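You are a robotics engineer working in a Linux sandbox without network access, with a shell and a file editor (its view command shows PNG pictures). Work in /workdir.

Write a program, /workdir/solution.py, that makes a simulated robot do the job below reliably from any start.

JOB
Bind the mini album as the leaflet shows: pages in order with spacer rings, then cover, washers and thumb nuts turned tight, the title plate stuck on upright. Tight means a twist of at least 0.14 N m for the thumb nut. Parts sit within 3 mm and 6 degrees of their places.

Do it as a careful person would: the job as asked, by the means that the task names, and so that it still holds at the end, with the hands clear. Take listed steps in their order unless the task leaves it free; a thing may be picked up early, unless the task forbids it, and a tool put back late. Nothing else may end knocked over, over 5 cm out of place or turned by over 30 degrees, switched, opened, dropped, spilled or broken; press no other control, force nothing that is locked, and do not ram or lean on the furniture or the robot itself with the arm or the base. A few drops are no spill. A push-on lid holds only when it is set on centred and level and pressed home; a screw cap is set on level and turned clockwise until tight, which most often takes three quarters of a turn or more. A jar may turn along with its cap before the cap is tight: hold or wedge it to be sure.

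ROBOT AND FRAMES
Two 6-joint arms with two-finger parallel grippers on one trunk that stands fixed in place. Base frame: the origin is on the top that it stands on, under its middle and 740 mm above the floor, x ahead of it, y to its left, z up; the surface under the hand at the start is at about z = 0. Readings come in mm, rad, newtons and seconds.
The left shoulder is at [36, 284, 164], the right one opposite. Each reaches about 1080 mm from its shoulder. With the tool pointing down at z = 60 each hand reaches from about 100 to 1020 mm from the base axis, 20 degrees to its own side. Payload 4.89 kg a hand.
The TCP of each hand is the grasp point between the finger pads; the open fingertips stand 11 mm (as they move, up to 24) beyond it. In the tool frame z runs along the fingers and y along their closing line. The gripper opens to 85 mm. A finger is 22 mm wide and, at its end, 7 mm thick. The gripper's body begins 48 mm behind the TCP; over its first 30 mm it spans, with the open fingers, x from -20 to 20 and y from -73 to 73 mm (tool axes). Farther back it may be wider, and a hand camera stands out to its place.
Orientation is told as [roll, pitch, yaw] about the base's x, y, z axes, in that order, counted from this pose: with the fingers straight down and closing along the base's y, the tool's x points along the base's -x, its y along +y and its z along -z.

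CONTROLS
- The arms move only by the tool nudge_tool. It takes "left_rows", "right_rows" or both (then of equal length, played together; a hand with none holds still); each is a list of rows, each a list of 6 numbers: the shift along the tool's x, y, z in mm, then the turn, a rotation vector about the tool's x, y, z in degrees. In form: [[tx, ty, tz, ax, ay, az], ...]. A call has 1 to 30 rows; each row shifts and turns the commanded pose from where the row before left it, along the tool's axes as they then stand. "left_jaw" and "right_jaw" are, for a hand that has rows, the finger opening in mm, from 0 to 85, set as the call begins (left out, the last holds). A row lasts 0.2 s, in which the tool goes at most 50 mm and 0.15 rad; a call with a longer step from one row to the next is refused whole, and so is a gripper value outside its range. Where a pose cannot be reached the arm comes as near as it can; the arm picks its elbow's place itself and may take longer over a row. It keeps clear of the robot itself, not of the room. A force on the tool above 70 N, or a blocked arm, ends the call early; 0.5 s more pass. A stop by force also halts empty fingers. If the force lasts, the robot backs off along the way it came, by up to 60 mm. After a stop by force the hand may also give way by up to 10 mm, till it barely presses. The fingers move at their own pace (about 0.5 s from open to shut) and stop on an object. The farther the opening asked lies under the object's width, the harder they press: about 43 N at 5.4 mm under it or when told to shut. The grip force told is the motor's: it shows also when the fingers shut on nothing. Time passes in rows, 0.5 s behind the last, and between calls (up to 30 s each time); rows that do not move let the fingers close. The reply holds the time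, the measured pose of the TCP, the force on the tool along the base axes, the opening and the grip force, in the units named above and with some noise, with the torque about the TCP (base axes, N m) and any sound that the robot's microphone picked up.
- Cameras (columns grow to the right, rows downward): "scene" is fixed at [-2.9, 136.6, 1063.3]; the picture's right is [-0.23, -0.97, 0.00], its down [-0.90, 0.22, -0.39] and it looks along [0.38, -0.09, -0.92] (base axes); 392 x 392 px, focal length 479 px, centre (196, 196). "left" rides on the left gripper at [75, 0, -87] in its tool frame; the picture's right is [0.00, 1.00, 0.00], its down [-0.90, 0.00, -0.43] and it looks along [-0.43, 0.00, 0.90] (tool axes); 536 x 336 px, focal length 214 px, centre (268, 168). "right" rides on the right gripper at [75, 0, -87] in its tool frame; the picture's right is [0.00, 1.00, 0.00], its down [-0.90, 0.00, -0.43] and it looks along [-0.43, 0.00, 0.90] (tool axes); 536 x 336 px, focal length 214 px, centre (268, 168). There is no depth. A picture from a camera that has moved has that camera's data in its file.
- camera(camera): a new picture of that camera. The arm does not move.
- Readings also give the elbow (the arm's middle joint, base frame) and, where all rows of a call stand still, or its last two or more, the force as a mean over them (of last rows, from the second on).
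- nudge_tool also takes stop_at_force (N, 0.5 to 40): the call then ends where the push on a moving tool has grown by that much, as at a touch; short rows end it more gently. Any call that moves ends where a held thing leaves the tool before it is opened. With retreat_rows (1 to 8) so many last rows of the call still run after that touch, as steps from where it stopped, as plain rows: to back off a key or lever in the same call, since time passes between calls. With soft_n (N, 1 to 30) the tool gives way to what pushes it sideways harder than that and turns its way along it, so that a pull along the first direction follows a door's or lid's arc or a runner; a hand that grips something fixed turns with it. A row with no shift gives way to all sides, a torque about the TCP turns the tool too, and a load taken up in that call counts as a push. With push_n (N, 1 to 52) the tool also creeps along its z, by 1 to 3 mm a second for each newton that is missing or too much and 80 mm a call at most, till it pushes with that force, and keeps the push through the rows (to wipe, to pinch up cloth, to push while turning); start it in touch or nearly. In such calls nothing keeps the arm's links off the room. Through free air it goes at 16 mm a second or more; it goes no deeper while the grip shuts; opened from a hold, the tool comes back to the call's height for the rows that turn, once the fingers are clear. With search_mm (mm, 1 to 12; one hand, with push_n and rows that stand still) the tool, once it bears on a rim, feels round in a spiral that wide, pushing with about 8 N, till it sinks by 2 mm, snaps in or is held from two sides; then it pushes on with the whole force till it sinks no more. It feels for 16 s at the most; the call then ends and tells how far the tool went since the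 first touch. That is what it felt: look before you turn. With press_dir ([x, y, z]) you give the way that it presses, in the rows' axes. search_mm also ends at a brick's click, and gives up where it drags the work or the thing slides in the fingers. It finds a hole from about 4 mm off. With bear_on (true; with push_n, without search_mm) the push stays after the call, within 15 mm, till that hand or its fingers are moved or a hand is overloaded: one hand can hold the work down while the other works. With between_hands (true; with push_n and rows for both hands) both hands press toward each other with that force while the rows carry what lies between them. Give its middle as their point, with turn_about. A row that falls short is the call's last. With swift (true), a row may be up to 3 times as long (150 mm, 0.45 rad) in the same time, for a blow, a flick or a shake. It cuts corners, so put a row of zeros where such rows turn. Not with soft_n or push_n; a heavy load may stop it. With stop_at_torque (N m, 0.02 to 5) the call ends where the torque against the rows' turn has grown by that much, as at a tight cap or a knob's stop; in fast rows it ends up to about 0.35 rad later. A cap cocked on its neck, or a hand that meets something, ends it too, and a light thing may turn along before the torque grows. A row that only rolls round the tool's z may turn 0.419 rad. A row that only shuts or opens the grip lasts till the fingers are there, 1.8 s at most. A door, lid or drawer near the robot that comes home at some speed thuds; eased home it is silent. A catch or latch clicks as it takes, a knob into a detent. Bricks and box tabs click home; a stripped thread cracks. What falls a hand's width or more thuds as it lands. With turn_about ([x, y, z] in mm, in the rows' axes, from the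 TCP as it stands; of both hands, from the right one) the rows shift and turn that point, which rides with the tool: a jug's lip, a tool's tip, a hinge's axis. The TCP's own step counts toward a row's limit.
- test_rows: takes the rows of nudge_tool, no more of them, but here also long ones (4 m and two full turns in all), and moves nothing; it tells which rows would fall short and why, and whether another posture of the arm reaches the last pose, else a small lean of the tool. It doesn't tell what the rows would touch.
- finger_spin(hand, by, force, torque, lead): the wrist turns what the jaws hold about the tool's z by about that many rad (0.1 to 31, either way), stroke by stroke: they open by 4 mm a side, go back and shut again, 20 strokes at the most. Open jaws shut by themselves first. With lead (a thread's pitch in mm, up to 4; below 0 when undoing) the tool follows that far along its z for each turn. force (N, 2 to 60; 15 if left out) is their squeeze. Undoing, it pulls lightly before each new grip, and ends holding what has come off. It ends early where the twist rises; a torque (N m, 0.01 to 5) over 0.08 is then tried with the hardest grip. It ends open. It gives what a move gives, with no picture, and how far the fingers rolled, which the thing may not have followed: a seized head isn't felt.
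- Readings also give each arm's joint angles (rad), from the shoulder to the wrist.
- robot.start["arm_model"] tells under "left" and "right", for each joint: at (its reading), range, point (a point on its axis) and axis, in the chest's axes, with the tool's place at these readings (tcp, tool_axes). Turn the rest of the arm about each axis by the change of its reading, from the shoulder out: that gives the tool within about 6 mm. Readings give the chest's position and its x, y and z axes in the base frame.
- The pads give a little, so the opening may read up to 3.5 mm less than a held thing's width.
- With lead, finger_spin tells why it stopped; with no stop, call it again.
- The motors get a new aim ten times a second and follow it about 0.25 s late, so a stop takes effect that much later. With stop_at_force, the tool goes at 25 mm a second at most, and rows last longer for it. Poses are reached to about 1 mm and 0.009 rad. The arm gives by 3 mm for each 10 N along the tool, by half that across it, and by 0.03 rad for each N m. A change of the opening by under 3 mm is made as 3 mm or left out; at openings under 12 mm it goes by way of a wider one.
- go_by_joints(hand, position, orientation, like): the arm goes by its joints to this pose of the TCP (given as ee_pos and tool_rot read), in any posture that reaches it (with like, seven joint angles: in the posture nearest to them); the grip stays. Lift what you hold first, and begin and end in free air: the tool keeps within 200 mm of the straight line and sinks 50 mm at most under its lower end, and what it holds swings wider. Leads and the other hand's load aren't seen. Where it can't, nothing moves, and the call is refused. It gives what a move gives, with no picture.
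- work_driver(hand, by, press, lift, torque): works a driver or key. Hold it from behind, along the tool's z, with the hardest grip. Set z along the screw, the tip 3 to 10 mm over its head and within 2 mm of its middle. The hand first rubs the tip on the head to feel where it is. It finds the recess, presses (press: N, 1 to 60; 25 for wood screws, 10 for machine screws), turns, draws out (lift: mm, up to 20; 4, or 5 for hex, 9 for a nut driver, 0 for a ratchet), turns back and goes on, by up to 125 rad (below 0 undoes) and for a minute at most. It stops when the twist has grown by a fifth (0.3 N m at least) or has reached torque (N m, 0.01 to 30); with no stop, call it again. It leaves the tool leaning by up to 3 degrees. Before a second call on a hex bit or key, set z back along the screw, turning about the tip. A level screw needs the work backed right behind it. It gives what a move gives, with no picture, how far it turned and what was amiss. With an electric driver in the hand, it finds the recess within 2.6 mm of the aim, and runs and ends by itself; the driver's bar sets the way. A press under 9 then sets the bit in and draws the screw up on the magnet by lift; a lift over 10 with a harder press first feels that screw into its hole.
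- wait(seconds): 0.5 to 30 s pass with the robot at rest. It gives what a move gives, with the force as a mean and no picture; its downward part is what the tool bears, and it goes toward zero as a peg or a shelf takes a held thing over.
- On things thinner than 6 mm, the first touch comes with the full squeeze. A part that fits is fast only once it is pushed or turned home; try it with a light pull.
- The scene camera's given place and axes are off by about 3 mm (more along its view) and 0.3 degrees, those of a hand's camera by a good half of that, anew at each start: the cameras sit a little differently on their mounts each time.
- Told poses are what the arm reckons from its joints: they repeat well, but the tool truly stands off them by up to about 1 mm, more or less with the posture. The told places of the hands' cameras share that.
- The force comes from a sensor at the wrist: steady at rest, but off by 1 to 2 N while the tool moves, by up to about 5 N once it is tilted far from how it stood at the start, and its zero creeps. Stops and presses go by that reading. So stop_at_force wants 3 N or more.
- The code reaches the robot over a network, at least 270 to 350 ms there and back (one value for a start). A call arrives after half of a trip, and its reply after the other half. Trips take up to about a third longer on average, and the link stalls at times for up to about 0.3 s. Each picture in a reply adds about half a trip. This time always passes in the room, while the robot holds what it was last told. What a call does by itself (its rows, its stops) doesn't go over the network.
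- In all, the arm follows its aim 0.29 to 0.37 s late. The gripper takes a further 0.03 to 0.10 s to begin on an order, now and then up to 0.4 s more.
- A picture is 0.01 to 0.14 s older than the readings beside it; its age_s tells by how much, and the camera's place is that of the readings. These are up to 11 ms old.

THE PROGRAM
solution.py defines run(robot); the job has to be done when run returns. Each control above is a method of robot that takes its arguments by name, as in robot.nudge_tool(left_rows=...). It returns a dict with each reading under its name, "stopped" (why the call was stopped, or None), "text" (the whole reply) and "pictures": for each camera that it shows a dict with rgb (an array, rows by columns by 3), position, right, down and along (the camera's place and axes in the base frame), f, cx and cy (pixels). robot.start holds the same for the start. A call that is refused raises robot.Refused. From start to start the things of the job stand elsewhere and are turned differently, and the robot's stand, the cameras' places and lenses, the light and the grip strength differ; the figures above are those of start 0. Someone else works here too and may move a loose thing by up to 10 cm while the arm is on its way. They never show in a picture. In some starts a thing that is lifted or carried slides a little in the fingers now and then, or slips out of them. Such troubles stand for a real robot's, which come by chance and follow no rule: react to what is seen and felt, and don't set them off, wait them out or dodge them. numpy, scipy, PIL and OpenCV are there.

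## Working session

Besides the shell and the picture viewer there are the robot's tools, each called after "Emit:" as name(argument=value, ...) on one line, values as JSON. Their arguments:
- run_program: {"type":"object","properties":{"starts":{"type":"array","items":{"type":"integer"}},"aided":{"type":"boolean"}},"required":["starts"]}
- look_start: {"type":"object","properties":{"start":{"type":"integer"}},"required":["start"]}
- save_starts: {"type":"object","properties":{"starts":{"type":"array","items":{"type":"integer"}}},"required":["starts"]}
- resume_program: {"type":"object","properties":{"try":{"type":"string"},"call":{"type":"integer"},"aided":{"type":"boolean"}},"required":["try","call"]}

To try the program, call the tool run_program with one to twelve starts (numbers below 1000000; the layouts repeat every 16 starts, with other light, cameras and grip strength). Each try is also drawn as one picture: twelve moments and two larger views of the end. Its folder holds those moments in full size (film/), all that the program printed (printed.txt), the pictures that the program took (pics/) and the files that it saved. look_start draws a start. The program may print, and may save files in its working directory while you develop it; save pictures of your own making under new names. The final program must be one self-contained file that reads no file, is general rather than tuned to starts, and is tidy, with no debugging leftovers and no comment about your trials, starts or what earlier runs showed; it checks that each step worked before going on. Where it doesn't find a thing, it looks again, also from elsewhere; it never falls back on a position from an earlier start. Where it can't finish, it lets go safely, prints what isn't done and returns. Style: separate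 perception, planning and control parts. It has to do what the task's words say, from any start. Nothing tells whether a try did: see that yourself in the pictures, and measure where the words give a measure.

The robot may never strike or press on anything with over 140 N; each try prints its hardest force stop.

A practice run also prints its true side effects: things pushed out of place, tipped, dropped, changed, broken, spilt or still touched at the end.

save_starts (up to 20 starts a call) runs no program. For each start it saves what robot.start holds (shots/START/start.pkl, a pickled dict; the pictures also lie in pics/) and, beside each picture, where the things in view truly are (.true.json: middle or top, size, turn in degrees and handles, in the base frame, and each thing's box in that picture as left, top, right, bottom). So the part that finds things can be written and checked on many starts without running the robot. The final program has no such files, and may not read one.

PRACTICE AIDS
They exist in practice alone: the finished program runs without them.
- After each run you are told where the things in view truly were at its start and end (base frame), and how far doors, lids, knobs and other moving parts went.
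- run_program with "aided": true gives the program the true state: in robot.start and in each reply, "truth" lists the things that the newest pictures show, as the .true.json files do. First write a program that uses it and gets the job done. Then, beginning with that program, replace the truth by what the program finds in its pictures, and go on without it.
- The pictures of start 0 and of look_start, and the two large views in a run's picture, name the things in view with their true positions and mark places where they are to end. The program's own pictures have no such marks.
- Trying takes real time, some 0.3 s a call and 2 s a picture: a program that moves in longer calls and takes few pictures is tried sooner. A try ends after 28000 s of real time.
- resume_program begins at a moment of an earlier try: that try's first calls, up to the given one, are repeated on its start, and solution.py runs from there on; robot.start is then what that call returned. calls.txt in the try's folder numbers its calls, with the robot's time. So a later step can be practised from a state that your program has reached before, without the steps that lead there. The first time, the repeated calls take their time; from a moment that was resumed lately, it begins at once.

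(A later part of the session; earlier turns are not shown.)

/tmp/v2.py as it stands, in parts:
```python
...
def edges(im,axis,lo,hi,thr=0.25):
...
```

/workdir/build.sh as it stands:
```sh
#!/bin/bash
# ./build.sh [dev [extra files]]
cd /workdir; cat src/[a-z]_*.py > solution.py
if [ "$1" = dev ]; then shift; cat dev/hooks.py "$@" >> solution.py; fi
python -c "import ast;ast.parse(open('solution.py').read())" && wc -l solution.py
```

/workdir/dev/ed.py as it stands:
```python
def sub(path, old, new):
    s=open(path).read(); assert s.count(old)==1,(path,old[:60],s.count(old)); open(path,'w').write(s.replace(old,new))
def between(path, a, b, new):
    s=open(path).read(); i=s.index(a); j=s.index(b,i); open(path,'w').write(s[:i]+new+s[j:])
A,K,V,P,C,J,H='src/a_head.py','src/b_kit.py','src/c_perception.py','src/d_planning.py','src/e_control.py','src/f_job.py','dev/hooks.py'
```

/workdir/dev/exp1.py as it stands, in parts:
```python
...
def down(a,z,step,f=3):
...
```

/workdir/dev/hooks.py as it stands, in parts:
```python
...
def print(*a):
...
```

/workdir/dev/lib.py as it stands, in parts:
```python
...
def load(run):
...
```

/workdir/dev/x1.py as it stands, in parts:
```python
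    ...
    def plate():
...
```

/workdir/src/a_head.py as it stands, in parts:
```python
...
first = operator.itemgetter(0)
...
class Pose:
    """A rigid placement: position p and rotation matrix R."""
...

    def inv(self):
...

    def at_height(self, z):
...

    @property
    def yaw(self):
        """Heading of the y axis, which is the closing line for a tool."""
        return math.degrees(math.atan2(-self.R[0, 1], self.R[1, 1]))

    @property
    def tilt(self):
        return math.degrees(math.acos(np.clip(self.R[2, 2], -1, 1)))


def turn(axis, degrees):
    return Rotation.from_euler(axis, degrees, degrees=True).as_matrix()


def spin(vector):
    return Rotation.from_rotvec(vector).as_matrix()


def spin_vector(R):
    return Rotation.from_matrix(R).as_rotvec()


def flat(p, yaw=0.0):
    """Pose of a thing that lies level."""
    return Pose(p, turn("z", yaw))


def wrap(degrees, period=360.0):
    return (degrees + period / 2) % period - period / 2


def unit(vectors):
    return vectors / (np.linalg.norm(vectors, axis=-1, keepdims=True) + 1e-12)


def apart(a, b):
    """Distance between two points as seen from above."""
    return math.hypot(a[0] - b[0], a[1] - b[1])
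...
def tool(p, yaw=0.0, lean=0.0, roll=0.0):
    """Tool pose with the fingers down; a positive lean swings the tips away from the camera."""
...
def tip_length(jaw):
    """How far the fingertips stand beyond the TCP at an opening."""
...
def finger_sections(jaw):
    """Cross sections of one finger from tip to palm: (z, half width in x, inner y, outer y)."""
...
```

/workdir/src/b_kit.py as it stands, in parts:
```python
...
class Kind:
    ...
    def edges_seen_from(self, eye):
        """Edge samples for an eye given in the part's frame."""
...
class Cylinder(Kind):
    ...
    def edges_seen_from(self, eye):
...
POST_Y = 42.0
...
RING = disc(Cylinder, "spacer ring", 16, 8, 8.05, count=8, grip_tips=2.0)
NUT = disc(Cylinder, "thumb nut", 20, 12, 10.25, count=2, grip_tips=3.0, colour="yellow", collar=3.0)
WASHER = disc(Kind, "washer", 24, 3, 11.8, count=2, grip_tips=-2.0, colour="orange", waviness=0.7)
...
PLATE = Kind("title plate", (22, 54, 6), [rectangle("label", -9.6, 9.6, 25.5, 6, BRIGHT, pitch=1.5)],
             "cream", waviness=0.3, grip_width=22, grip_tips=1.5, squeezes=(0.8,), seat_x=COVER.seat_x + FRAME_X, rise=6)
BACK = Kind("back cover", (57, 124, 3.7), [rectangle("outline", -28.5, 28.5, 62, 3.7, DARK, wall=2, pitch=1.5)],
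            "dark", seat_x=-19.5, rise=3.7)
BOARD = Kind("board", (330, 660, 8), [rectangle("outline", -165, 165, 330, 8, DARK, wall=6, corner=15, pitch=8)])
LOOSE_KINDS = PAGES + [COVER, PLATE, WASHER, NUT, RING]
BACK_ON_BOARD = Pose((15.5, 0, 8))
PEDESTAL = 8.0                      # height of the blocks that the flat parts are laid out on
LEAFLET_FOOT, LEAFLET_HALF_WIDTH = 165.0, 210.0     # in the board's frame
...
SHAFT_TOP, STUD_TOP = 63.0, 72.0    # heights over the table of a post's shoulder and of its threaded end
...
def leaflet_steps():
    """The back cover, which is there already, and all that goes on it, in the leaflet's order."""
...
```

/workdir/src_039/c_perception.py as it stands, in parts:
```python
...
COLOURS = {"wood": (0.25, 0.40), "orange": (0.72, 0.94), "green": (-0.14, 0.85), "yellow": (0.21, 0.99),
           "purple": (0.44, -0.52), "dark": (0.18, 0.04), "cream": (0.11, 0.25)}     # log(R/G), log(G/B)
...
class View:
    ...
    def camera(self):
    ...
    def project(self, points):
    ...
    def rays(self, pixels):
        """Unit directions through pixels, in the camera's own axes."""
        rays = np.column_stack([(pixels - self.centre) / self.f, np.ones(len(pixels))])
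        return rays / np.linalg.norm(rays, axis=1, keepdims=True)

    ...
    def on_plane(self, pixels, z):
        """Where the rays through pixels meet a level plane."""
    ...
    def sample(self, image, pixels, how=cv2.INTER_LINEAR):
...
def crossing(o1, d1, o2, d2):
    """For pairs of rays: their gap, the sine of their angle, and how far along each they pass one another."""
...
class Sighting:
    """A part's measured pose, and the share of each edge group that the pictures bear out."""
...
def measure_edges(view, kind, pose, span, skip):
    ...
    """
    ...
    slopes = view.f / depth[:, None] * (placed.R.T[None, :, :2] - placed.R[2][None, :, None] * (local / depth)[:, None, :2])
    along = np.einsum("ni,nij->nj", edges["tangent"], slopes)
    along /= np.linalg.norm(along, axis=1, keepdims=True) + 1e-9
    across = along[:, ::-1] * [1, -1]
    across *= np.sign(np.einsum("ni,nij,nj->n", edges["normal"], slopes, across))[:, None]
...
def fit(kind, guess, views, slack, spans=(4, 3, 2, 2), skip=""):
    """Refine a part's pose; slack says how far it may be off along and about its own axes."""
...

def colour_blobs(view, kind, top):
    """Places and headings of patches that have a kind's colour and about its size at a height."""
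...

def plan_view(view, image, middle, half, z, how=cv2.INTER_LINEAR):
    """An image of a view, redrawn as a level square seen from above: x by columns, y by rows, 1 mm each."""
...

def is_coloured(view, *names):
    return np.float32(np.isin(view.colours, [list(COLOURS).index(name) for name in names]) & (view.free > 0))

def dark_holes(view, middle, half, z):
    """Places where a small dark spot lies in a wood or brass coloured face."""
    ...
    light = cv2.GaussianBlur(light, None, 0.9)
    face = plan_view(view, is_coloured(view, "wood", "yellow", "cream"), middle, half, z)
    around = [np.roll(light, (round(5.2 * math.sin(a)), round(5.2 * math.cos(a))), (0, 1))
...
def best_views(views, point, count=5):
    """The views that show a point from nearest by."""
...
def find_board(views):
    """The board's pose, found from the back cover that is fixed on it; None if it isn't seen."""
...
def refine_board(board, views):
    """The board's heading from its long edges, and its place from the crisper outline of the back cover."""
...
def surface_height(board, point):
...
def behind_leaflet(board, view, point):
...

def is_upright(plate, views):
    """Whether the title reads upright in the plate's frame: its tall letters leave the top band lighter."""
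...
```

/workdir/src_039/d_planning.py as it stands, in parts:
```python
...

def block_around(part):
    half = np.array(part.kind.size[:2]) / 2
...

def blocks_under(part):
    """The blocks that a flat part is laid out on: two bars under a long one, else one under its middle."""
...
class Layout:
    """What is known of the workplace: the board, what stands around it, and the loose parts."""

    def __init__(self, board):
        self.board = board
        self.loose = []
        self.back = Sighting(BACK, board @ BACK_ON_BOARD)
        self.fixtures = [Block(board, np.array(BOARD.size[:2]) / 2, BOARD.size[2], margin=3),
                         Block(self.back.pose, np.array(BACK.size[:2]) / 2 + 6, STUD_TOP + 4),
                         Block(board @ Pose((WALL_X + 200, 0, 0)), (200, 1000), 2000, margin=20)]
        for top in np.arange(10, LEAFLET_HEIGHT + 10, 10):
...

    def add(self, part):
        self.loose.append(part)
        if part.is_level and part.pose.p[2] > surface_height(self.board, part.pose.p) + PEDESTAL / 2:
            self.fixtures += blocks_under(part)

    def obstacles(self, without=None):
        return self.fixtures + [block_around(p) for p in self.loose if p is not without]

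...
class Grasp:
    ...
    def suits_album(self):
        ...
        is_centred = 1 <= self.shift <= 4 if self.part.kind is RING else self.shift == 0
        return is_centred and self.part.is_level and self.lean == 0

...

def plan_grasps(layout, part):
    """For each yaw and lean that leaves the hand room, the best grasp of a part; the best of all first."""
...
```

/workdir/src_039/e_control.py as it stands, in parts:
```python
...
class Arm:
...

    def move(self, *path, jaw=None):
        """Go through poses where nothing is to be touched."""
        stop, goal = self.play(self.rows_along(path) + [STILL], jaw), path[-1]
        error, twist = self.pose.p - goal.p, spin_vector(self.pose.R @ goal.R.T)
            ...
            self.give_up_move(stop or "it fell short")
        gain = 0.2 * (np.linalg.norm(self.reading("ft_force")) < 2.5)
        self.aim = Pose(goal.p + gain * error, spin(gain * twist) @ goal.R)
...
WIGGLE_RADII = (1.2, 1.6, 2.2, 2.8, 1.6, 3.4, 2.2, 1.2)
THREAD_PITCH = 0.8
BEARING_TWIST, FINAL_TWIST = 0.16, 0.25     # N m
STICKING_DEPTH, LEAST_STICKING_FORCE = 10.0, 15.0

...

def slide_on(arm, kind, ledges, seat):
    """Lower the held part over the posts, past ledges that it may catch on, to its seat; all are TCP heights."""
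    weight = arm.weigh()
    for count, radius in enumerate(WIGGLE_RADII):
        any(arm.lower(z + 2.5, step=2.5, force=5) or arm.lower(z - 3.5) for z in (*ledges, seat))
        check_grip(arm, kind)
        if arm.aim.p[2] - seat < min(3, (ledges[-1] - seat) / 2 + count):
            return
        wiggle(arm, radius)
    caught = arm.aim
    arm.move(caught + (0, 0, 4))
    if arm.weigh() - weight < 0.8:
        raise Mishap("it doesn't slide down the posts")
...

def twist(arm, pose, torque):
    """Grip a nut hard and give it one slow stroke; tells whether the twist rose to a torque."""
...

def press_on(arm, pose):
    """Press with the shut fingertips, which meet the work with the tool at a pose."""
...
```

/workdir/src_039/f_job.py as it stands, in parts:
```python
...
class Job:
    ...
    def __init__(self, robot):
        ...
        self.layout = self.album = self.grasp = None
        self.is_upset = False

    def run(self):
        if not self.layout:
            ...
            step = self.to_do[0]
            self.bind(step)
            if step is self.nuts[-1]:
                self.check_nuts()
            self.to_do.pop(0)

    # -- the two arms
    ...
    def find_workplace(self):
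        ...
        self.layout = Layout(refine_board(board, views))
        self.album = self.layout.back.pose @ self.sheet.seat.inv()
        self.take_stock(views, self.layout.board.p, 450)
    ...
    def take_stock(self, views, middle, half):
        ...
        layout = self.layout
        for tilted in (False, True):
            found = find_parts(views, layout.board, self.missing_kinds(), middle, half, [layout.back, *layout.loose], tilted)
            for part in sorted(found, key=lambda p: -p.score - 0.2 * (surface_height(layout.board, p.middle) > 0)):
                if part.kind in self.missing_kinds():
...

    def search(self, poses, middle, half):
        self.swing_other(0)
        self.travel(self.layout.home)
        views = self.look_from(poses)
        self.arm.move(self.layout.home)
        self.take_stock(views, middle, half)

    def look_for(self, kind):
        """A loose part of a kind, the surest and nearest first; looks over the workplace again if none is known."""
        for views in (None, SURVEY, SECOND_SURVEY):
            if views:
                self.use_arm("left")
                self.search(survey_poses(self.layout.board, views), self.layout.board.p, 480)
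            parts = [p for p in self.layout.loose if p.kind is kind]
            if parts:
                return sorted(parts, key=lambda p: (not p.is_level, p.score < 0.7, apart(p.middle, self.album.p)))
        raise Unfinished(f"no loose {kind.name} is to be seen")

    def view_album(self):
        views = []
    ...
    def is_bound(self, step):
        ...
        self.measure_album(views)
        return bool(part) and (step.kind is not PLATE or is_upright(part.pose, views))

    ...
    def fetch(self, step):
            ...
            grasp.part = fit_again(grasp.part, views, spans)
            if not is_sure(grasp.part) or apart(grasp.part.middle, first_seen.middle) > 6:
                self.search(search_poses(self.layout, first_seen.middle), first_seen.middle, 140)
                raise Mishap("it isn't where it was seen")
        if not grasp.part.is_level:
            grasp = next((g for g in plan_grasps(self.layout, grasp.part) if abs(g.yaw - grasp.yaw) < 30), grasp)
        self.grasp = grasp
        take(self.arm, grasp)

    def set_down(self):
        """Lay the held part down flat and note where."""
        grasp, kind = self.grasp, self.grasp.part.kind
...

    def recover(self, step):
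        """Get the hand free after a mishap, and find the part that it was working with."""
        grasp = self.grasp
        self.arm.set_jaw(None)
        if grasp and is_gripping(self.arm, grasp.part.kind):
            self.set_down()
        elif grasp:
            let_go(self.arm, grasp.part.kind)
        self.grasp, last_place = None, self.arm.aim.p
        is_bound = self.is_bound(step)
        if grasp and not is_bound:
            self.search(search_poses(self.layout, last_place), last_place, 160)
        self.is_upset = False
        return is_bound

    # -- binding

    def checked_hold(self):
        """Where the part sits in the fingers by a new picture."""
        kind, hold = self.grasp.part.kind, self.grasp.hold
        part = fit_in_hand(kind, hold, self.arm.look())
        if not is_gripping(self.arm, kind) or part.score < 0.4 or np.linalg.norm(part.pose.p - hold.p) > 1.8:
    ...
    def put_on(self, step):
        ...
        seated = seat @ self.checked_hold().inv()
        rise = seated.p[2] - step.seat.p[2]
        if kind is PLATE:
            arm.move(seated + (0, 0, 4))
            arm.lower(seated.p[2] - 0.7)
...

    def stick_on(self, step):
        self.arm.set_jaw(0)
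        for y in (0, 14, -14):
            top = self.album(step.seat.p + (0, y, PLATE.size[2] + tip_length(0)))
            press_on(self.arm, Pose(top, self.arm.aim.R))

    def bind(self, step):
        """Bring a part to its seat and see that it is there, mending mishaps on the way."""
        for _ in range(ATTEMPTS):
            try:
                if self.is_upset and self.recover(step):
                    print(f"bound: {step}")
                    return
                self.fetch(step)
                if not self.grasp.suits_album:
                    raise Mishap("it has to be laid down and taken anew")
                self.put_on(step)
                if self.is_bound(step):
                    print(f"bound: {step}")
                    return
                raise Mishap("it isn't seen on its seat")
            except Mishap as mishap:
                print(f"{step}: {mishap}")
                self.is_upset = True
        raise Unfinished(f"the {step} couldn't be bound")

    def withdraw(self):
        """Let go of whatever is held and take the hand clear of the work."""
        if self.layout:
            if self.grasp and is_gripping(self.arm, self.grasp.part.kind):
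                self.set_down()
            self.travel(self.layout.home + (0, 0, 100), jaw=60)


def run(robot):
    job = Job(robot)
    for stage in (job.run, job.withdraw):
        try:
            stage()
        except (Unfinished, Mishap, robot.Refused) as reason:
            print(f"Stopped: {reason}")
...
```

View /workdir/view/show.png

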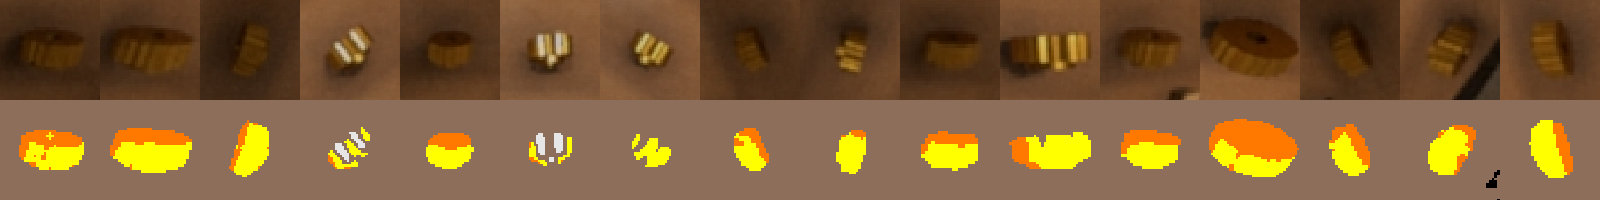

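```bash
cd /workdir && cat > /tmp/e3.py <<'EOF'
import sys; sys.path.insert(0,'dev')
from ed import *
sub(K,'colour="yellow", collar','colour="yellow orange", collar')
sub(V,'''        rays = np.column_stack([(pixels - self.centre) / self.f, np.ones(len(pixels))])
        return rays / np.linalg.norm(rays, axis=1, keepdims=True)''','''        return unit(np.column_stack([(pixels - self.centre) / self.f, np.ones(len(pixels))]))''')
sub(V,'''    along = np.einsum("ni,nij->nj", edges["tangent"], slopes)
    along /= np.linalg.norm(along, axis=1, keepdims=True) + 1e-9
''','''    along = unit(np.einsum("ni,nij->nj", edges["tangent"], slopes))
''')
sub(V,'''    @property
    def is_level(self):
        return self.pose.tilt < 10
''','''    @property
    def is_level(self):
        return self.pose.tilt < 1

    @property
    def heights(self):
        """Heights of its lowest and its highest point."""
        reach = abs(self.pose.R[2]) * self.kind.size / 2
        reach = reach[2] + (math.hypot(*reach[:2]) if self.kind.is_round else reach[:2].sum())
        return self.middle[2] - reach, self.middle[2] + reach
''')
between(V,'def colour_blobs(','def plan_view(','''def is_coloured(view, names):
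    return np.float32(np.isin(view.colours, [list(COLOURS).index(name) for name in names.split()]) & (view.free > 0))


def colour_blobs(view, kind, top, leeway=0.0):
    """Places and headings of patches that have a kind's colour and about its size at a height."""
    mask = np.uint8(is_coloured(view, kind.colour))
    if kind in (PLATE, NUT):
        mask = cv2.morphologyEx(mask, cv2.MORPH_CLOSE, np.ones((3, 3), np.uint8))
    for contour in cv2.findContours(mask, cv2.RETR_LIST, cv2.CHAIN_APPROX_SIMPLE)[0]:
        if cv2.contourArea(cv2.convexHull(contour)) < 30:
            continue
        (x, y), (a, b), angle = cv2.minAreaRect(np.float32(view.on_plane(contour[:, 0], top)[:, :2]))
        if abs(min(a, b) / kind.size[0] - 0.97) < 0.33 + leeway and abs(max(a, b) / kind.size[1] - 0.97) < 0.23 + leeway:
            yield np.array([x, y, top]), 0.0 if kind.is_round else wrap(angle + (90 if a > b else 0), 180)


''')
between(V,'def is_coloured(view, *names):','def dark_holes(','')
sub(V,'is_coloured(view, "wood", "yellow", "cream")','is_coloured(view, "wood yellow cream")')
s=open(V).read(); s=s[:s.index('def is_upright(')]+'''def plate_bands(plate, views):
    """Mean light along a plate's length in bands that lie 0.5 mm apart, from 16 mm below its middle to 16 above."""
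    grid = np.stack(np.meshgrid(np.arange(-16, 16.1, 0.5), np.arange(-21, 21.1, 0.5), [PLATE.size[2]], indexing="ij"), -1)
    return sum(view.sample(view.tone, view.project(plate(grid[:, :, 0]))).mean((1, 2)) for view in views)


def is_upright(plate, views):
    """Whether the title reads upright in the plate's frame: its tall letters leave the top band lighter."""
    light = plate_bands(plate, views)
    return light[35:40].mean() > light[25:30].mean()


def fills_frame(plate, views):
    """Whether a light label lies in the frame on the dark cover, whose edges alone look much the same."""
    light = plate_bands(plate, views)
    return light[18:47].mean() > 1.4 * light[:4].mean()


def turned_upright(part, views):
    """A part's sighting with a plate's ends told apart by its title."""
    if part.kind is PLATE and not is_upright(part.pose, views):
        part.pose = part.pose @ flat((0, 0, 0), 180)
    return part


def headings(kind, yaw):
    """The headings to try for a part whose long edges run along a direction."""
    return [yaw] if kind.is_round or kind is PLATE else [yaw, yaw + 180]


def best_of(sightings):
    return max(sightings, key=operator.attrgetter("score"))


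def fit_flat_part(kind, yaw, place, floor, views):
    """Best fit of a part that lies on the floor or on a pedestal, either way round."""
    slack = (6, 6, 4, 0, 0, 0 if kind.is_round else 8)
    return turned_upright(best_of(fit(kind, flat((*place[:2], floor + lift), heading), views, slack, spans=(6, 4, 3, 2))
                                  for lift in (PEDESTAL, 0) for heading in headings(kind, yaw)), views)


def fit_lying_disc(place, floor, views):
    """Best fit of a ring or a nut that lies on its face with its hole at a place."""
    return best_of(fit(kind, flat((*place[:2], floor)), views, (3, 3, 3, 0, 0, 0)) for kind in (RING, NUT))


def fit_stray(kind, yaw, place, views):
    """Best fit of a part that may lean any way, with its middle, or a ring's hole, near a place."""
    tilts = {RING: (45, 90), NUT: (45, 90, 135, 180)}.get(kind, (18,))
    leans = [np.eye(3)] + [turn("z", toward) @ turn("y", tilt) @ turn("z", -toward)
                           for tilt in tilts for toward in range(0, 360, 40 if tilt == 90 else 60)]
    swivel = 8 * (not kind.is_round)
    origin = Pose((0, 0, -{RING: 8, NUT: 7, PLATE: 6}.get(kind, 3)))
    fits = [fit(kind, Pose(place, lean @ turn("z", heading)) @ origin, views, (5, 5, 5, 25, 25, swivel), spans=(5, 3))
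            for lean in leans for heading in headings(kind, yaw)]
    best = best_of(fit(kind, s.pose, views, (3, 3, 3, 15, 15, swivel)) for s in sorted(fits, key=lambda s: -s.score)[:4])
    if kind.tilt(best.pose) < (10 if kind.is_round else 2.5):
        level = flat(best.middle - (0, 0, kind.size[2] / 2), best.pose.yaw)
        best = fit(kind, level, views, (3, 3, 3, 0, 0, swivel))
    elif kind.tilt(best.pose) < best.pose.tilt:
        best.pose = best.pose @ Pose((0, 0, kind.size[2]), turn("x", 180))
    return turned_upright(best, views)


def fit_again(part, views, spans=(4, 3, 2, 2)):
    """A part's pose measured anew near where it was seen."""
    lean = 10 * (not part.is_level)
    return fit(part.kind, part.pose, views, (4, 4, 1 + lean / 5, lean, lean, 4 * (not part.kind.is_round)), spans)


def fit_in_hand(kind, hold, view):
    """Where a held part sits in the tool's frame, given about where it should."""
    part = fit(kind, view.tool @ hold, [view], (2, 2, 0, 0, 0, 0 if kind.is_round else 0.5), spans=(5, 3, 2, 2))
    part.pose = view.tool.inv() @ part.pose
    return part


def covers(sighting, point, margin=2.0):
    """Whether a point lies over a part's footprint."""
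    x, y, _ = flat(sighting.middle, sighting.pose.yaw).inv()(point)
    size = sighting.kind.size
    if sighting.kind.is_round:
        return math.hypot(x, y) < size[0] / 2 + margin
    return abs(x) < size[0] / 2 + margin and abs(y) < size[1] / 2 + margin


def is_sure(sighting, least=0.6):
    return sighting.score > least and sighting.seen > 0.6 and min(sighting.shares.values()) > least - 0.2


def clusters(points, reach=5.0):
    """Middles and sizes of the groups that points form, the largest first."""
    groups = []
    for near in sorted(np.linalg.norm(points[:, None] - points, axis=2) < reach, key=lambda row: -row.sum()):
        middle = points[near].mean(0)
        if all(np.linalg.norm(middle - other) > reach for other, _ in groups):
            groups.append((middle, near.sum()))
    return groups


class Search:
    """A search for loose parts in some views of a square around a point, apart from the known things."""

    def __init__(self, views, board, middle, half, known):
        self.views, self.board, self.middle, self.half = views, board, middle, half
        self.known, self.found = list(known), []
        self.top = board.p[2] + BOARD.size[2]

    def witnesses(self, point):
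        return best_views([v for v in self.views if not behind_leaflet(self.board, v, point)], point)

    def is_new(self, point, may_lie_on_top=False):
        return max(abs(point[:2] - self.middle[:2])) < self.half and not any(
            covers(s, point) and not (may_lie_on_top and point[2] > s.middle[2] - s.kind.size[2] / 2 + s.kind.rise + 1)
            for s in self.known + self.found)

    def accept(self, sightings, least, may_lie_on_top=False):
        for sighting in sorted(sightings, key=lambda s: -s.score):
            if is_sure(sighting, least) and self.is_new(sighting.middle, may_lie_on_top):
                self.found.append(sighting)

    def fits(self, fit_part, places):
        return [fit_part(p, surface_height(self.board, p), self.witnesses(p))
                for p in places if self.is_new(p) and self.witnesses(p)]

    def marks(self, kind, z, leeway=0.0):
        """Eyes, spots on a level plane and headings of what looks like a kind's colour, or a ring's hole."""
        for view in self.views:
            spots = (colour_blobs(view, kind, z, leeway) if kind.colour else
                     [(spot, 0.0) for spot in dark_holes(view, self.middle, self.half + 20, z)])
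            yield from ((view.camera.p, spot, yaw) for spot, yaw in spots
                        if not behind_leaflet(self.board, view, spot - (0, 0, z)))

    def find_flat_parts(self, kind):
        for _, spot, yaw in self.marks(kind, self.top + PEDESTAL / 2 + kind.rise):
            self.accept(self.fits(functools.partial(fit_flat_part, kind, yaw), [spot]), 0.55)

    def find_lying_discs(self):
        holes = [eye + (spot - eye) * (surface_height(self.board, spot) + 9 - eye[2]) / (spot - eye)[2]
                 for eye, spot, _ in self.marks(RING, self.top + 5) if self.is_new(spot)]
        places = [place for place, votes in clusters(np.reshape(holes, (-1, 3)))[:80] if len(self.witnesses(place)) <= 3 * votes]
        self.accept(self.fits(fit_lying_disc, places), 0.6)

    def find_strays(self, kind):
        """Parts that lean, stand on their rim or lie on other things, from where the rays to their marks meet."""
        marks = list(self.marks(kind, self.top + 20, leeway=0.35))
        eyes, spots = np.reshape([mark[:2] for mark in marks], (-1, 2, 3)).transpose(1, 0, 2)
        rays, (i, j) = unit(spots - eyes), np.triu_indices(len(marks), 1)
        gap, sine, along, _ = crossing(eyes[i], rays[i], eyes[j], rays[j])
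        points, reach = eyes[i] + rays[i] * along[:, None], 5.0 if kind.is_round else 12.0
        points = points[(abs(gap) < 0.4 * reach) & (sine > 0.15) & (points[:, 2] > 0) & (points[:, 2] < STUD_TOP + 25)]
        places = [p for p, _ in clusters(points, reach) if self.is_new(p, True) and len(self.witnesses(p)) > 1]
        fits = [fit_stray(kind, min(marks, key=lambda m: apart(m[1], p))[2], p, self.witnesses(p)) for p in places[:10]]
        self.accept([s for s in fits if s.heights[0] > surface_height(self.board, s.middle) - 6], 0.6, True)

    def run(self, kinds, strays):
        """The parts of some kinds that lie as they were laid out, or else the strays."""
        for kind in kinds:
            if strays:
                self.find_strays(kind)
            elif not isinstance(kind, Cylinder):
                self.find_flat_parts(kind)
        if not strays and (RING in kinds or NUT in kinds):
            self.find_lying_discs()
        return self.found
'''
open(V,'w').write(s)

# ---- planning
between(P,'def block_around(','def blocks_under(','''def blocks_around(part):
    kind, half = part.kind, np.array(part.kind.size[:2]) / 2
    if part.is_level and kind.boxes:
        return [Block(part.pose @ Pose((x, 0, 0)), (a / 2, b / 2), part.pose.p[2] + height) for x, a, b, height in kind.boxes]
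    return [Block(flat(part.middle, part.pose.yaw), half, part.heights[1], radius=half[0] * kind.is_round)]


''')
sub(P,'''the board, what stands around it, and the loose parts."""''','''the board, what stands around it, and the loose and the bound parts."""''')
sub(P,'''        self.loose = []
        self.back = Sighting(BACK, board @ BACK_ON_BOARD)
''','''        back = board @ BACK_ON_BOARD
        self.loose, self.bound = [], [Sighting(BACK, back)]
''')
sub(P,'''                         Block(self.back.pose, np.array(BACK.size[:2]) / 2 + 6, STUD_TOP + 4),
''','''                         Block(back, np.array(BACK.size[:2]) / 2 + 6, JIG_TOP),
                         *(Block(back @ Pose((-BACK.seat_x, y, 0)), (4, 4), STUD_TOP + 4, radius=4) for y in (-POST_Y, POST_Y)),
''')
sub(P,'''        if part.is_level and part.pose.p[2] > surface_height(self.board, part.pose.p) + PEDESTAL / 2:
''','''        if self.is_on_pedestal(part):
''')
sub(P,'''    def add(self, part):''','''    def height_of(self, part):
        """How high a part's middle lies over the place that it would have flat on the floor."""
        return part.middle[2] - part.kind.size[2] / 2 - surface_height(self.board, part.middle)

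    def is_on_pedestal(self, part):
        return part.is_level and not isinstance(part.kind, Cylinder) and abs(self.height_of(part) - PEDESTAL) < 3

    def add(self, part):''')
sub(P,'''[block_around(p) for p in self.loose if p is not without]''','''[block for part in self.loose + self.bound if part is not without for block in blocks_around(part)]''')
between(P,'''    @property
    def pose(self):
        kind, part = self.part.kind, self.part''','''    @property
    def suits_album(self):''','''    @property
    def is_square(self):
        """Whether the tool stands at right angles to the part's face."""
        return not isinstance(self.part.kind, Cylinder) or (self.part.is_level and not self.lean)

    @property
    def frame(self):
        """The part's pose, with a round one counted as turned with the tool."""
        part = self.part
        return part.pose @ flat((0, 0, 0), (self.yaw - part.pose.yaw) * (part.kind.is_round and self.is_square))

    @property
    def pose(self):
        kind, frame = self.part.kind, self.frame
        if self.is_square:
            heading = 0 if kind.is_round else math.copysign(90, wrap(self.yaw - frame.yaw))
            pose = frame @ tool((kind.grip_x, 0, kind.grip_tips + tip_length(kind.grip_width)), heading)
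        else:
            pose = tool(self.part.middle, self.yaw, self.lean)
        pose = pose @ Pose((-self.shift, 0, 0))
        too_low = max(0.0, self.floor + 1.3 - lowest_point(pose, kind.grip_width))
        return pose @ Pose((0, 0, too_low / pose.R[2, 2]))

    @property
    def hold(self):
        """The part's pose in the tool's frame."""
        return (self.pose @ Pose(self.miss)).inv() @ self.frame

    @property
    def laying_lean(self):
        """The tool's lean at which the part, when it is let go, comes nearest to falling the right way up."""
        return min((0, -20, 20, -45), key=lambda lean: self.laid_tilt(lean) + abs(lean) / 10)

    def laid_tilt(self, lean):
        return max(35.0, self.part.kind.tilt(tool((0, 0, 0), lean=lean) @ self.hold))

''')
sub(P,'''        return is_centred and self.part.is_level and self.lean == 0''','''        return is_centred and self.is_square''')
s=open(P).read(); s=s[:s.index('def plan_grasps(')]+'''def grasp_options(part):
    """The yaws and leans that a part can be taken with, each with the shifts to try."""
    kind = part.kind
    if not kind.is_round:
        return [(wrap(part.pose.yaw + side), 0, (0,)) for side in (90, -90)]
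    if isinstance(kind, Cylinder) and 15 < part.pose.tilt < 165:
        axis = math.degrees(math.atan2(part.pose.R[1, 2], part.pose.R[0, 2]))
        return [(wrap(axis + aside + about), 0, range(-8, 9, 2)) for aside in (0, -10, 10, -20, 20) for about in (0, 180)]
    options = [(yaw, 0, (1.5, 4, -5, 6.5) if kind is RING else (0, -4, 4)) for yaw in range(-150, 151, 15)]
    if isinstance(kind, Cylinder):      # leaning pads reach low only at one corner
        leans = (-18, 18, 35) if part.pose.tilt > 90 else (-18, 18)
        options += [(yaw, lean, (math.copysign(7, lean),)) for lean in leans for yaw in range(-150, 151, 30)]
    return options


def plan_grasps(layout, part):
    """For each yaw and lean that leaves the hand room, the best grasp of a part; the best of all first."""
    blocks, ground = layout.obstacles(without=part), surface_height(layout.board, part.middle)
    floors = [ground] + [part.heights[0]] * int(part.heights[0] > ground + 3)

    def cost(grasp):
        return (crowding(grasp.pose, grasp.opening, blocks) + abs(grasp.yaw - 1) / 60 + abs(grasp.lean) / 3
                + 0.7 * abs(grasp.shift) + 15 * (not grasp.suits_album) + 20 * abs(grasp.hold.R[1, 2])
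                + grasp.laid_tilt(grasp.laying_lean) + 5 * (grasp.floor > ground))

    ranked = [min(((cost(g), g) for g in (Grasp(part, floor, yaw, lean, shift) for floor in floors for shift in shifts)), key=first)
              for yaw, lean, shifts in grasp_options(part)]
    return [grasp for price, grasp in sorted(ranked, key=first) if price < math.inf]


def plan_set_downs(layout, grasp):
    """Tool poses that leave a held part lying: on the pedestal that it came from, or on a free spot of the board."""
    kind, hold = grasp.part.kind, grasp.hold
    if layout.is_on_pedestal(grasp.part):
        return [grasp.pose]
    blocks, ranked = layout.obstacles(), []
    for yaw in (0,) if kind.is_round else (math.copysign(90, grasp.yaw), 0):
        R = tool((0, 0, 0), yaw, grasp.laying_lean).R
        held = Sighting(kind, Pose(R=R) @ hold)
        lowest = min(lowest_point(Pose(R=R), kind.grip_width), held.heights[0])
        rim = held.pose(kind.edges_seen_from(np.array([0, 0, 1000.0]))["point"][::3]) * (1, 1, 0)
        for x, y in itertools.product(range(-110, 111, 20), range(-190, 191, 20)):
            spot = layout.board((x, y, BOARD.size[2] + 1)) - held.middle * (1, 1, 0)
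            room = min(block.distance(spot + rim) for block in blocks)
            pose = Pose(spot - (0, 0, lowest), R)
            ranked.append((crowding(pose, grasp.opening, blocks) - min(room, 42) + math.hypot(x + 70, y) / 30, pose))
    return [pose for cost, pose in sorted(ranked, key=first)[:12] if cost < math.inf]
'''
open(P,'w').write(s)
sub(K,'PEDESTAL = 8.0 ','JIG_TOP = 20.0                      # of the stops that keep the back cover in its place\nPEDESTAL = 8.0 ')

# ---- control
between(C,'''        stop, goal = self.play(self.rows_along(path) + [STILL], jaw), path[-1]''','''        gain = 0.2''','''        goal = path[-1]
        for way in (path, [goal]):
            stop = self.play(self.rows_along(way) + [STILL], jaw)
            error, twist = self.pose.p - goal.p, spin_vector(self.pose.R @ goal.R.T)
            miss = max(*abs(error), *abs(twist) * 100)
            if stop or not 3 < miss < 8 or np.linalg.norm(self.reading("ft_force")) > 7:
                break
            self.aim = self.pose
        if stop or miss > 3:
            self.give_up_move(stop or "it fell short")
''')
between(C,'def slide_on(','''    caught = arm.aim''','''def slide_on(arm, kind, ledges, seat):
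    """Lower the held part over the posts, past ledges that it may catch on, to its seat; all are TCP heights."""
    weight, leeway = arm.weigh(), SEAT_LEEWAY
    for radius in WIGGLE_RADII:
        any(arm.lower(z + 2.5, step=2.5, force=5) or arm.lower(z - 3.5) for z in (*ledges, seat))
        check_grip(arm, kind)
        gap = arm.aim.p[2] - seat
        if gap < leeway:
            return
        leeway += 0.9 * (gap < 4)
        wiggle(arm, radius)
''')
sub(C,'THREAD_PITCH = 0.8\n','SEAT_LEEWAY = 1.1\nTHREAD_PITCH = 0.8\n')
sub(C,'''def twist(arm''','''def rub_down(arm, pose):
    """Rub down what has caught on a post, with the fingertips astride it; at a pose they meet it when it is seated."""
    for radius in WIGGLE_RADII[:3]:
        if not arm.lower(pose.p[2] - 1, step=1.2) or arm.aim.p[2] < pose.p[2] + SEAT_LEEWAY:
            return
        wiggle(arm, radius)


def twist(arm''')
s=open(C).read(); s=s[:s.index('def press_on(')]+'''def press_on(arm, point, yaw):
    """Press on a point with one fingertip's edge, and come off it slowly: glue clings to a flat tip that lifts fast."""
    _, _, _, edge = finger_sections(0)[0]
    pose = tool(point, yaw, roll=8) @ Pose((0, edge, -tip_length(0)))
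    arm.move(pose + (0, 0, 12), jaw=0)
    is_pressed = arm.lower(pose.p[2] + 3, step=2.5) or arm.lower(pose.p[2] - 3)
    is_pressed = is_pressed and arm.bear_down(STICKING_DEPTH) > LEAST_STICKING_FORCE
    arm.move(pose + (0, 0, 2), step=0.3)
    if not is_pressed:
        raise Mishap("it wasn't felt under the fingertip")
'''
open(C,'w').write(s)
sub(C,'10.0, 15.0','9.0, 8.0')
sub(C,'def move(self, *path, jaw=None):','def move(self, *path, jaw=None, step=45.0):')
sub(C,'self.rows_along(way) + [STILL]','self.rows_along(way, step) + [STILL]')
EOF
python /tmp/e3.py && ./build.sh
```

```text
1601 solution.py
```

```bash
cd /workdir && cat > /tmp/e4.py <<'EOF'
import sys; sys.path.insert(0,'dev')
from ed import *
sub(J,'''        self.is_upset = False

    def run(self):''','''        self.is_upset = self.is_offered = False         # a mishap is to be mended; the part has been brought to its seat

    def run(self):''')
sub(J,'''            self.bind(step)
            if step''','''            self.bind(step)
            self.layout.bound.append(Sighting(step.kind, self.album @ step.seat))
            if step''')
sub(J,'self.layout.back.pose @','self.layout.bound[0].pose @')
between(J,'        for tilted in (False, True):','            for part in sorted(found','''        for strays in (False, True):
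            found = Search(views, layout.board, middle, half, layout.bound + layout.loose).run(self.missing_kinds(), strays)
''')
sub(J,'''    def search(self, poses, middle, half):
        self.swing_other(0)
        self.travel(self.layout.home)
        views = self.look_from(poses)
        self.arm.move(self.layout.home)
        self.take_stock(views, middle, half)
''','''    def search(self, poses, middle, half):
        self.swing_other(0)
        self.travel(self.layout.home)
        views = self.look_from(poses)
        self.arm.move(self.layout.home)
        self.take_stock(views, middle, half)

    def search_near(self, place):
        self.search(search_poses(self.layout, place), place, 180)

    def search_everywhere(self, views):
        self.use_arm("left")
        self.search(survey_poses(self.layout.board, views), self.layout.board.p, 480)
''')
between(J,'    def look_for(self, kind):','    def view_album','''    def look_for(self, kind):
        """The loose parts of a kind: first those that lie on other things, then the surest and nearest."""
        for views in (None, SURVEY, SECOND_SURVEY):
            if views:
                self.search_everywhere(views)
            parts = [p for p in self.layout.loose if p.kind is kind]
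            if parts:
                return sorted(parts, key=lambda p: (not self.layout.is_in_the_way(p), not p.is_level, p.score < 0.7,
                                                    apart(p.middle, self.album.p)))
        raise Unfinished(f"no loose {kind.name} is to be seen")

''')
sub(P,'''    def add(self, part):''','''    def is_in_the_way(self, part):
        return any(covers(other, part.middle, 10) for other in self.loose + self.bound if other is not part)

    def add(self, part):''')
sub(J,'''        return bool(part) and (step.kind is not PLATE or is_upright(part.pose, views))''','''        return bool(part) and (step.kind is not PLATE or (fills_frame(part.pose, views) and is_upright(part.pose, views)))''')
sub(J,'''            if not is_sure(grasp.part) or apart(grasp.part.middle, first_seen.middle) > 6:
                self.search(search_poses(self.layout, first_seen.middle), first_seen.middle, 140)
''','''            if not is_sure(grasp.part, 0.6 if grasp.is_square else 0.35) or apart(grasp.part.middle, first_seen.middle) > 6:
                self.search_near(first_seen.middle)
''')
sub(J,'''        if not grasp.part.is_level:
            grasp = next((g for g in plan_grasps(self.layout, grasp.part) if abs(g.yaw - grasp.yaw) < 30), grasp)
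''','''        if not grasp.part.is_level:
            grasp = next((g for g in plan_grasps(self.layout, grasp.part)
                          if abs(g.yaw - grasp.yaw) < 30 and g.lean == grasp.lean), grasp)
''')
sub(J,'"""Lay the held part down flat and note where."""','"""Lay the held part down."""')
between(J,'    def recover(self, step):','    # -- binding','''    def recover(self, step):
        """Get the hand free after a mishap; tells whether the part could be settled on its seat, or else finds it."""
        grasp, was_offered = self.grasp, self.is_offered
        self.arm.set_jaw(None)
        if grasp and is_gripping(self.arm, grasp.part.kind):
            self.set_down()
            was_offered = False
        elif grasp:
            let_go(self.arm, grasp.part.kind)
        self.grasp, self.is_offered, last_place = None, False, self.arm.aim.p
        if was_offered:
            self.settle(step)
        is_bound = self.is_bound(step)
        if not is_bound and (grasp or was_offered):
            self.search_near(last_place)
            if step.kind in self.missing_kinds():
                self.search_everywhere(SURVEY)
        self.is_upset = False
        return is_bound

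''')
sub(J,'''        rise = seated.p[2] - step.seat.p[2]
        if kind is PLATE:''','''        rise = seated.p[2] - step.seat.p[2]
        self.is_offered = True
        if kind is PLATE:''')
between(J,'    def stick_on(self, step):','    def withdraw','''    def stick_on(self, step):
        self.arm.set_jaw(0)
        press_on(self.arm, self.album(step.seat.p + (0, 0, PLATE.size[2])), self.album.yaw)

    def settle(self, step):
        """Finish the work on a part that was let go at its seat, in case it is there."""
        if step.kind is PLATE:
            self.travel(self.arm.aim.at_height(TRAVEL_HEIGHT))
            self.stick_on(step)
        elif step.kind is NUT:
            self.travel(self.nut_pose(step) + (0, 0, 4), jaw=NUT.grip_width + JAW_ROOM)
            self.arm.set_jaw(NUT.grip_width - 8)
            if is_gripping(self.arm, NUT):
                self.screw_down(step)
            let_go(self.arm, NUT)
        else:
            for y in (step.seat.p[1],) if step.kind.is_round else (POST_Y, -POST_Y):
                pose = tool(self.album((0, y, step.seat.p[2] + step.kind.rise + tip_length(ASTRIDE))), self.album.yaw)
                self.travel(pose.at_height(TRAVEL_HEIGHT), jaw=ASTRIDE)
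                rub_down(self.arm, pose)

    def bind(self, step):
        """Bring a part to its seat and see that it is there, mending mishaps on the way."""
        self.is_offered = False
        for _ in range(ATTEMPTS):
            try:
                if self.is_upset and self.recover(step):
                    return
                self.fetch(step)
                if not self.grasp.suits_album:
                    raise Mishap("it has to be laid down and taken anew")
                self.put_on(step)
                if self.is_bound(step):
                    return
                raise Mishap("it isn't seen on its seat")
            except Mishap as mishap:
                print(f"{step}: {mishap}")
                self.is_upset = True
        raise Unfinished(f"the {step} couldn't be bound")

''')
sub(J,'''            self.to_do.pop(0)
''','''            print(f"bound: {self.to_do.pop(0)}")
''')
sub(C,'SEAT_LEEWAY = 1.1\n','SEAT_LEEWAY = 1.1\nASTRIDE = 12.0      # opening at which the fingertips stand on either side of a post\n')
EOF
python /tmp/e4.py && ./build.sh && cat > dev/t7.py <<'EOF'
# replays the first survey of runs: ordinary + stray search, then strays for all kinds (expects none), plate check
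exec(open('/workdir/dev/lib.py').read())
import re
from multiprocessing import Pool
def one(run):
    cv2.setNumThreads(1)
    V=load(run);L=open(f'/workdir/runs/{run}/log.txt').read()
    S=[v for v in V[:next(i for i,v in enumerate(V) if v.tag=='view_album')]]
    t=time.time();board=refine_board(find_board(S[:1]) or find_board(S),S)
    job=Job.__new__(Job);job.layout=Layout(board);job.sheet,*job.to_do=leaflet_steps()
    job.take_stock(S,board.p,450);t1=time.time()-t
    extra=Search(S,board,board.p,450,job.layout.bound+job.layout.loose).run(LOOSE_KINDS,True)
    f=lambda P:[(p.kind.name[-4:],*map(int,p.middle),round(p.score,2),int(p.pose.tilt)) for p in P]
    old=re.search(r'stock \[(.*)\] missing (.*)',L)
    return f"{run} {len(job.layout.loose)} (was {old[1].count('(')}) {t1:.0f}s/{time.time()-t:.0f}s missing {[k.name for k in job.missing_kinds()]} tilted {f([p for p in job.layout.loose if not p.is_level])} extra {f(extra)}"
runs=sorted(d.split('/')[-1] for r in sys.argv[1:] for d in glob.glob(f'/workdir/runs/{r}*'))
with Pool(4) as p:
    for l in p.imap(one,runs): print(l)
EOF
nproc; time python dev/t7.py 039 028
```

```text
1634 solution.py
2
028_start0 18 (was 18) 11s/50s missing [] tilted [] extra [('page', 371, -170, 21, 0.89, 0), ('page', 266, 340, 20, 0.83, 0), ('page', 266, 340, 20, 0.83, 0), ('page', 471, 340, 21, 0.86, 0), ('late', 464, 336, 25, 0.72, 23)]
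028_start10 18 (was 18) 12s/51s missing [] tilted [] extra [('page', 372, -170, 20, 0.96, 0), ('page', 472, 340, 21, 0.86, 0), ('page', 472, 340, 21, 0.86, 0), ('page', 267, -170, 20, 0.91, 0), ('late', 464, 336, 26, 0.75, 22), ('late', 261, 339, 21, 0.69, 20)]
028_start11 18 (was 18) 11s/44s missing [] tilted [] extra [('page', 320, -219, 21, 0.84, 0), ('page', 215, 290, 21, 0.74, 0), ('page', 420, 290, 21, 0.82, 0), ('late', 413, 289, 25, 0.71, 23)]
028_start12 18 (was 18) 12s/47s missing [] tilted [] extra [('page', 320, -170, 21, 0.87, 0), ('page', 216, 339, 22, 0.72, 0), ('page', 421, 339, 21, 0.81, 0), ('page', 421, 339, 21, 0.81, 0), ('late', 414, 339, 24, 0.73, 25), ('late', 206, -204, 20, 0.6, 18)]
028_start13 18 (was 18) 11s/45s missing [] tilted [] extra [('page', 370, -270, 21, 0.89, 0), ('page', 265, 239, 20, 0.82, 0), ('page', 471, 239, 20, 0.83, 0), ('late', 464, 239, 24, 0.7, 24)]
028_start14 18 (was 18) 11s/40s missing [] tilted [] extra [('page', 320, -169, 20, 0.9, 0), ('late', 415, 340, 23, 0.75, 23), ('late', 210, 340, 21, 0.68, 15), ('late', 323, -357, 45, 0.66, 32), ('late', 209, -177, 22, 0.65, 16)]
028_start15 17 (was 18) 24s/62s missing ['spacer ring'] tilted [] extra [('page', 370, -170, 21, 0.86, 0), ('page', 265, 340, 21, 0.81, 0), ('page', 266, 337, 26, 0.67, 3), ('page', 470, 340, 21, 0.84, 0), ('late', 464, 340, 24, 0.73, 24)]
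028_start2 18 (was 18) 10s/48s missing [] tilted [] extra [('page', 319, -170, 21, 0.88, 0), ('page', 215, 339, 22, 0.84, 2), ('page', 420, 339, 20, 0.86, 0), ('late', 413, 339, 23, 0.73, 23), ('late', 323, -355, 47, 0.68, 33), ('late', 209, 335, 23, 0.66, 9), ('late', 211, -163, 22, 0.66, 14)]
028_start4 18 (was 18) 12s/49s missing [] tilted [] extra [('page', 370, -270, 21, 0.89, 0), ('page', 265, 240, 20, 0.84, 0), ('page', 471, 240, 20, 0.86, 0), ('late', 465, 240, 23, 0.73, 24), ('late', 260, -262, 23, 0.69, 12)]
028_start6 17 (was 18) 21s/62s missing ['spacer ring'] tilted [] extra [('page', 371, -220, 20, 0.88, 0), ('page', 265, 290, 20, 0.83, 0), ('page', 265, 290, 20, 0.83, 0), ('page', 470, 290, 20, 0.86, 0), ('page', 470, 290, 20, 0.86, 0), ('page', 470, 290, 20, 0.86, 0), ('late', 463, 289, 25, 0.74, 22)]
028_start8 18 (was 18) 11s/44s missing [] tilted [] extra [('page', 319, -169, 21, 0.92, 0), ('page', 215, 340, 21, 0.81, 0), ('page', 420, 339, 21, 0.85, 0), ('late', 208, -161, 22, 0.82, 14), ('late', 413, 338, 26, 0.74, 22), ('late', 210, -146, 51, 0.61, 29), ('late', 208, -202, 23, 0.6, 13)]
028_start9 17 (was 18) 21s/56s missing ['spacer ring'] tilted [] extra [('page', 421, 290, 20, 0.87, 0), ('page', 421, 290, 20, 0.87, 0), ('page', 216, -220, 21, 0.88, 0), ('late', 211, -212, 22, 0.8, 17), ('late', 415, 289, 23, 0.72, 23), ('late', 211, -197, 52, 0.61, 26)]
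039_start16 18 (was 18) 12s/46s missing [] tilted [] extra [('page', 370, -169, 21, 0.91, 0), ('page', 266, 339, 23, 0.79, 2), ('page', 471, 340, 21, 0.8, 0), ('late', 463, 338, 27, 0.76, 22), ('late', 259, -161, 23, 0.67, 22), ('late', 261, -150, 38, 0.65, 35)]
039_start17 18 (was 18) 13s/48s missing [] tilted [] extra [('page', 370, -169, 21, 0.9, 0), ('page', 266, 340, 24, 0.65, 5), ('late', 464, 338, 26, 0.74, 21), ('late', 260, -162, 25, 0.69, 13), ('late', 260, -150, 37, 0.63, 34)]
039_start19 18 (was 18) 17s/50s missing [] tilted [] extra [('page', 320, -220, 22, 0.8, 0), ('page', 420, 289, 20, 0.79, 0), ('late', 413, 288, 24, 0.7, 21)]
039_start20 18 (was 18) 14s/53s missing [] tilted [] extra [('page', 371, -270, 22, 0.88, 0), ('page', 470, 240, 20, 0.89, 0), ('page', 266, -270, 22, 0.83, 0), ('late', 464, 240, 23, 0.74, 22), ('late', 262, -235, 30, 0.65, 22), ('late', 462, 237, 28, 0.63, 27), ('late', 262, -238, 46, 0.62, 7), ('late', 365, -269, 24, 0.62, 15)]
039_start21 18 (was 18) 25s/60s missing [] tilted [('ring', 132, 219, 4, 0.77, 46)] extra [('page', 321, -169, 20, 0.92, 0), ('page', 421, 340, 19, 0.89, 0), ('late', 209, -161, 22, 0.82, 24), ('late', 415, 340, 23, 0.75, 23), ('late', 211, -148, 44, 0.6, 12), ('late', 211, -188, 29, 0.6, 23)]
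039_start22 17 (was 18) 22s/53s missing ['spacer ring'] tilted [] extra [('page', 370, -219, 21, 0.9, 0), ('page', 265, 290, 20, 0.85, 0), ('page', 471, 290, 20, 0.87, 0), ('page', 471, 290, 20, 0.87, 0), ('late', 465, 290, 23, 0.75, 23), ('late', 256, -254, 21, 0.62, 16)]
039_start23 18 (was 18) 20s/53s missing [] tilted [] extra [('page', 370, -269, 21, 0.9, 0), ('page', 471, 240, 21, 0.83, 0), ('late', 463, 239, 27, 0.74, 23), ('late', 257, -303, 21, 0.61, 17)]
039_start25 17 (was 18) 18s/59s missing ['spacer ring'] tilted [] extra [('page', 321, -220, 20, 0.88, 0), ('page', 215, 290, 21, 0.81, 0), ('page', 420, 290, 21, 0.83, 0), ('late', 413, 289, 26, 0.75, 22), ('late', 210, 290, 22, 0.65, 19), ('late', 211, -236, 31, 0.62, 20)]
039_start26 18 (was 18) 13s/50s missing [] tilted [] extra [('page', 371, -170, 21, 0.93, 0), ('page', 265, 339, 20, 0.81, 0), ('page', 470, 339, 20, 0.88, 0), ('page', 470, 339, 20, 0.88, 0), ('page', 265, -170, 21, 0.88, 0), ('late', 465, 340, 22, 0.73, 22), ('late', 260, -178, 21, 0.72, 20), ('late', 365, -170, 23, 0.61, 14), ('late', 262, -188, 30, 0.6, 24)]
039_start27 18 (was 18) 11s/47s missing [] tilted [] extra [('page', 320, -220, 22, 0.83, 0), ('page', 215, 290, 21, 0.71, 0), ('page', 421, 290, 20, 0.8, 0), ('page', 421, 290, 20, 0.8, 0), ('late', 413, 288, 26, 0.72, 23)]
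039_start29 18 (was 18) 9s/41s missing [] tilted [] extra [('page', 371, -269, 21, 0.86, 0), ('page', 470, 240, 20, 0.87, 0), ('late', 463, 240, 23, 0.73, 22)]
039_start31 17 (was 18) 15s/28s missing ['spacer ring'] tilted [] extra [('page', 470, 339, 21, 0.87, 0), ('late', 464, 339, 24, 0.74, 23), ('late', 260, -161, 24, 0.72, 24), ('late', 261, -187, 32, 0.63, 22)]
real	5m24.071s
user	10m1.219s
sys	0m19.239s
```

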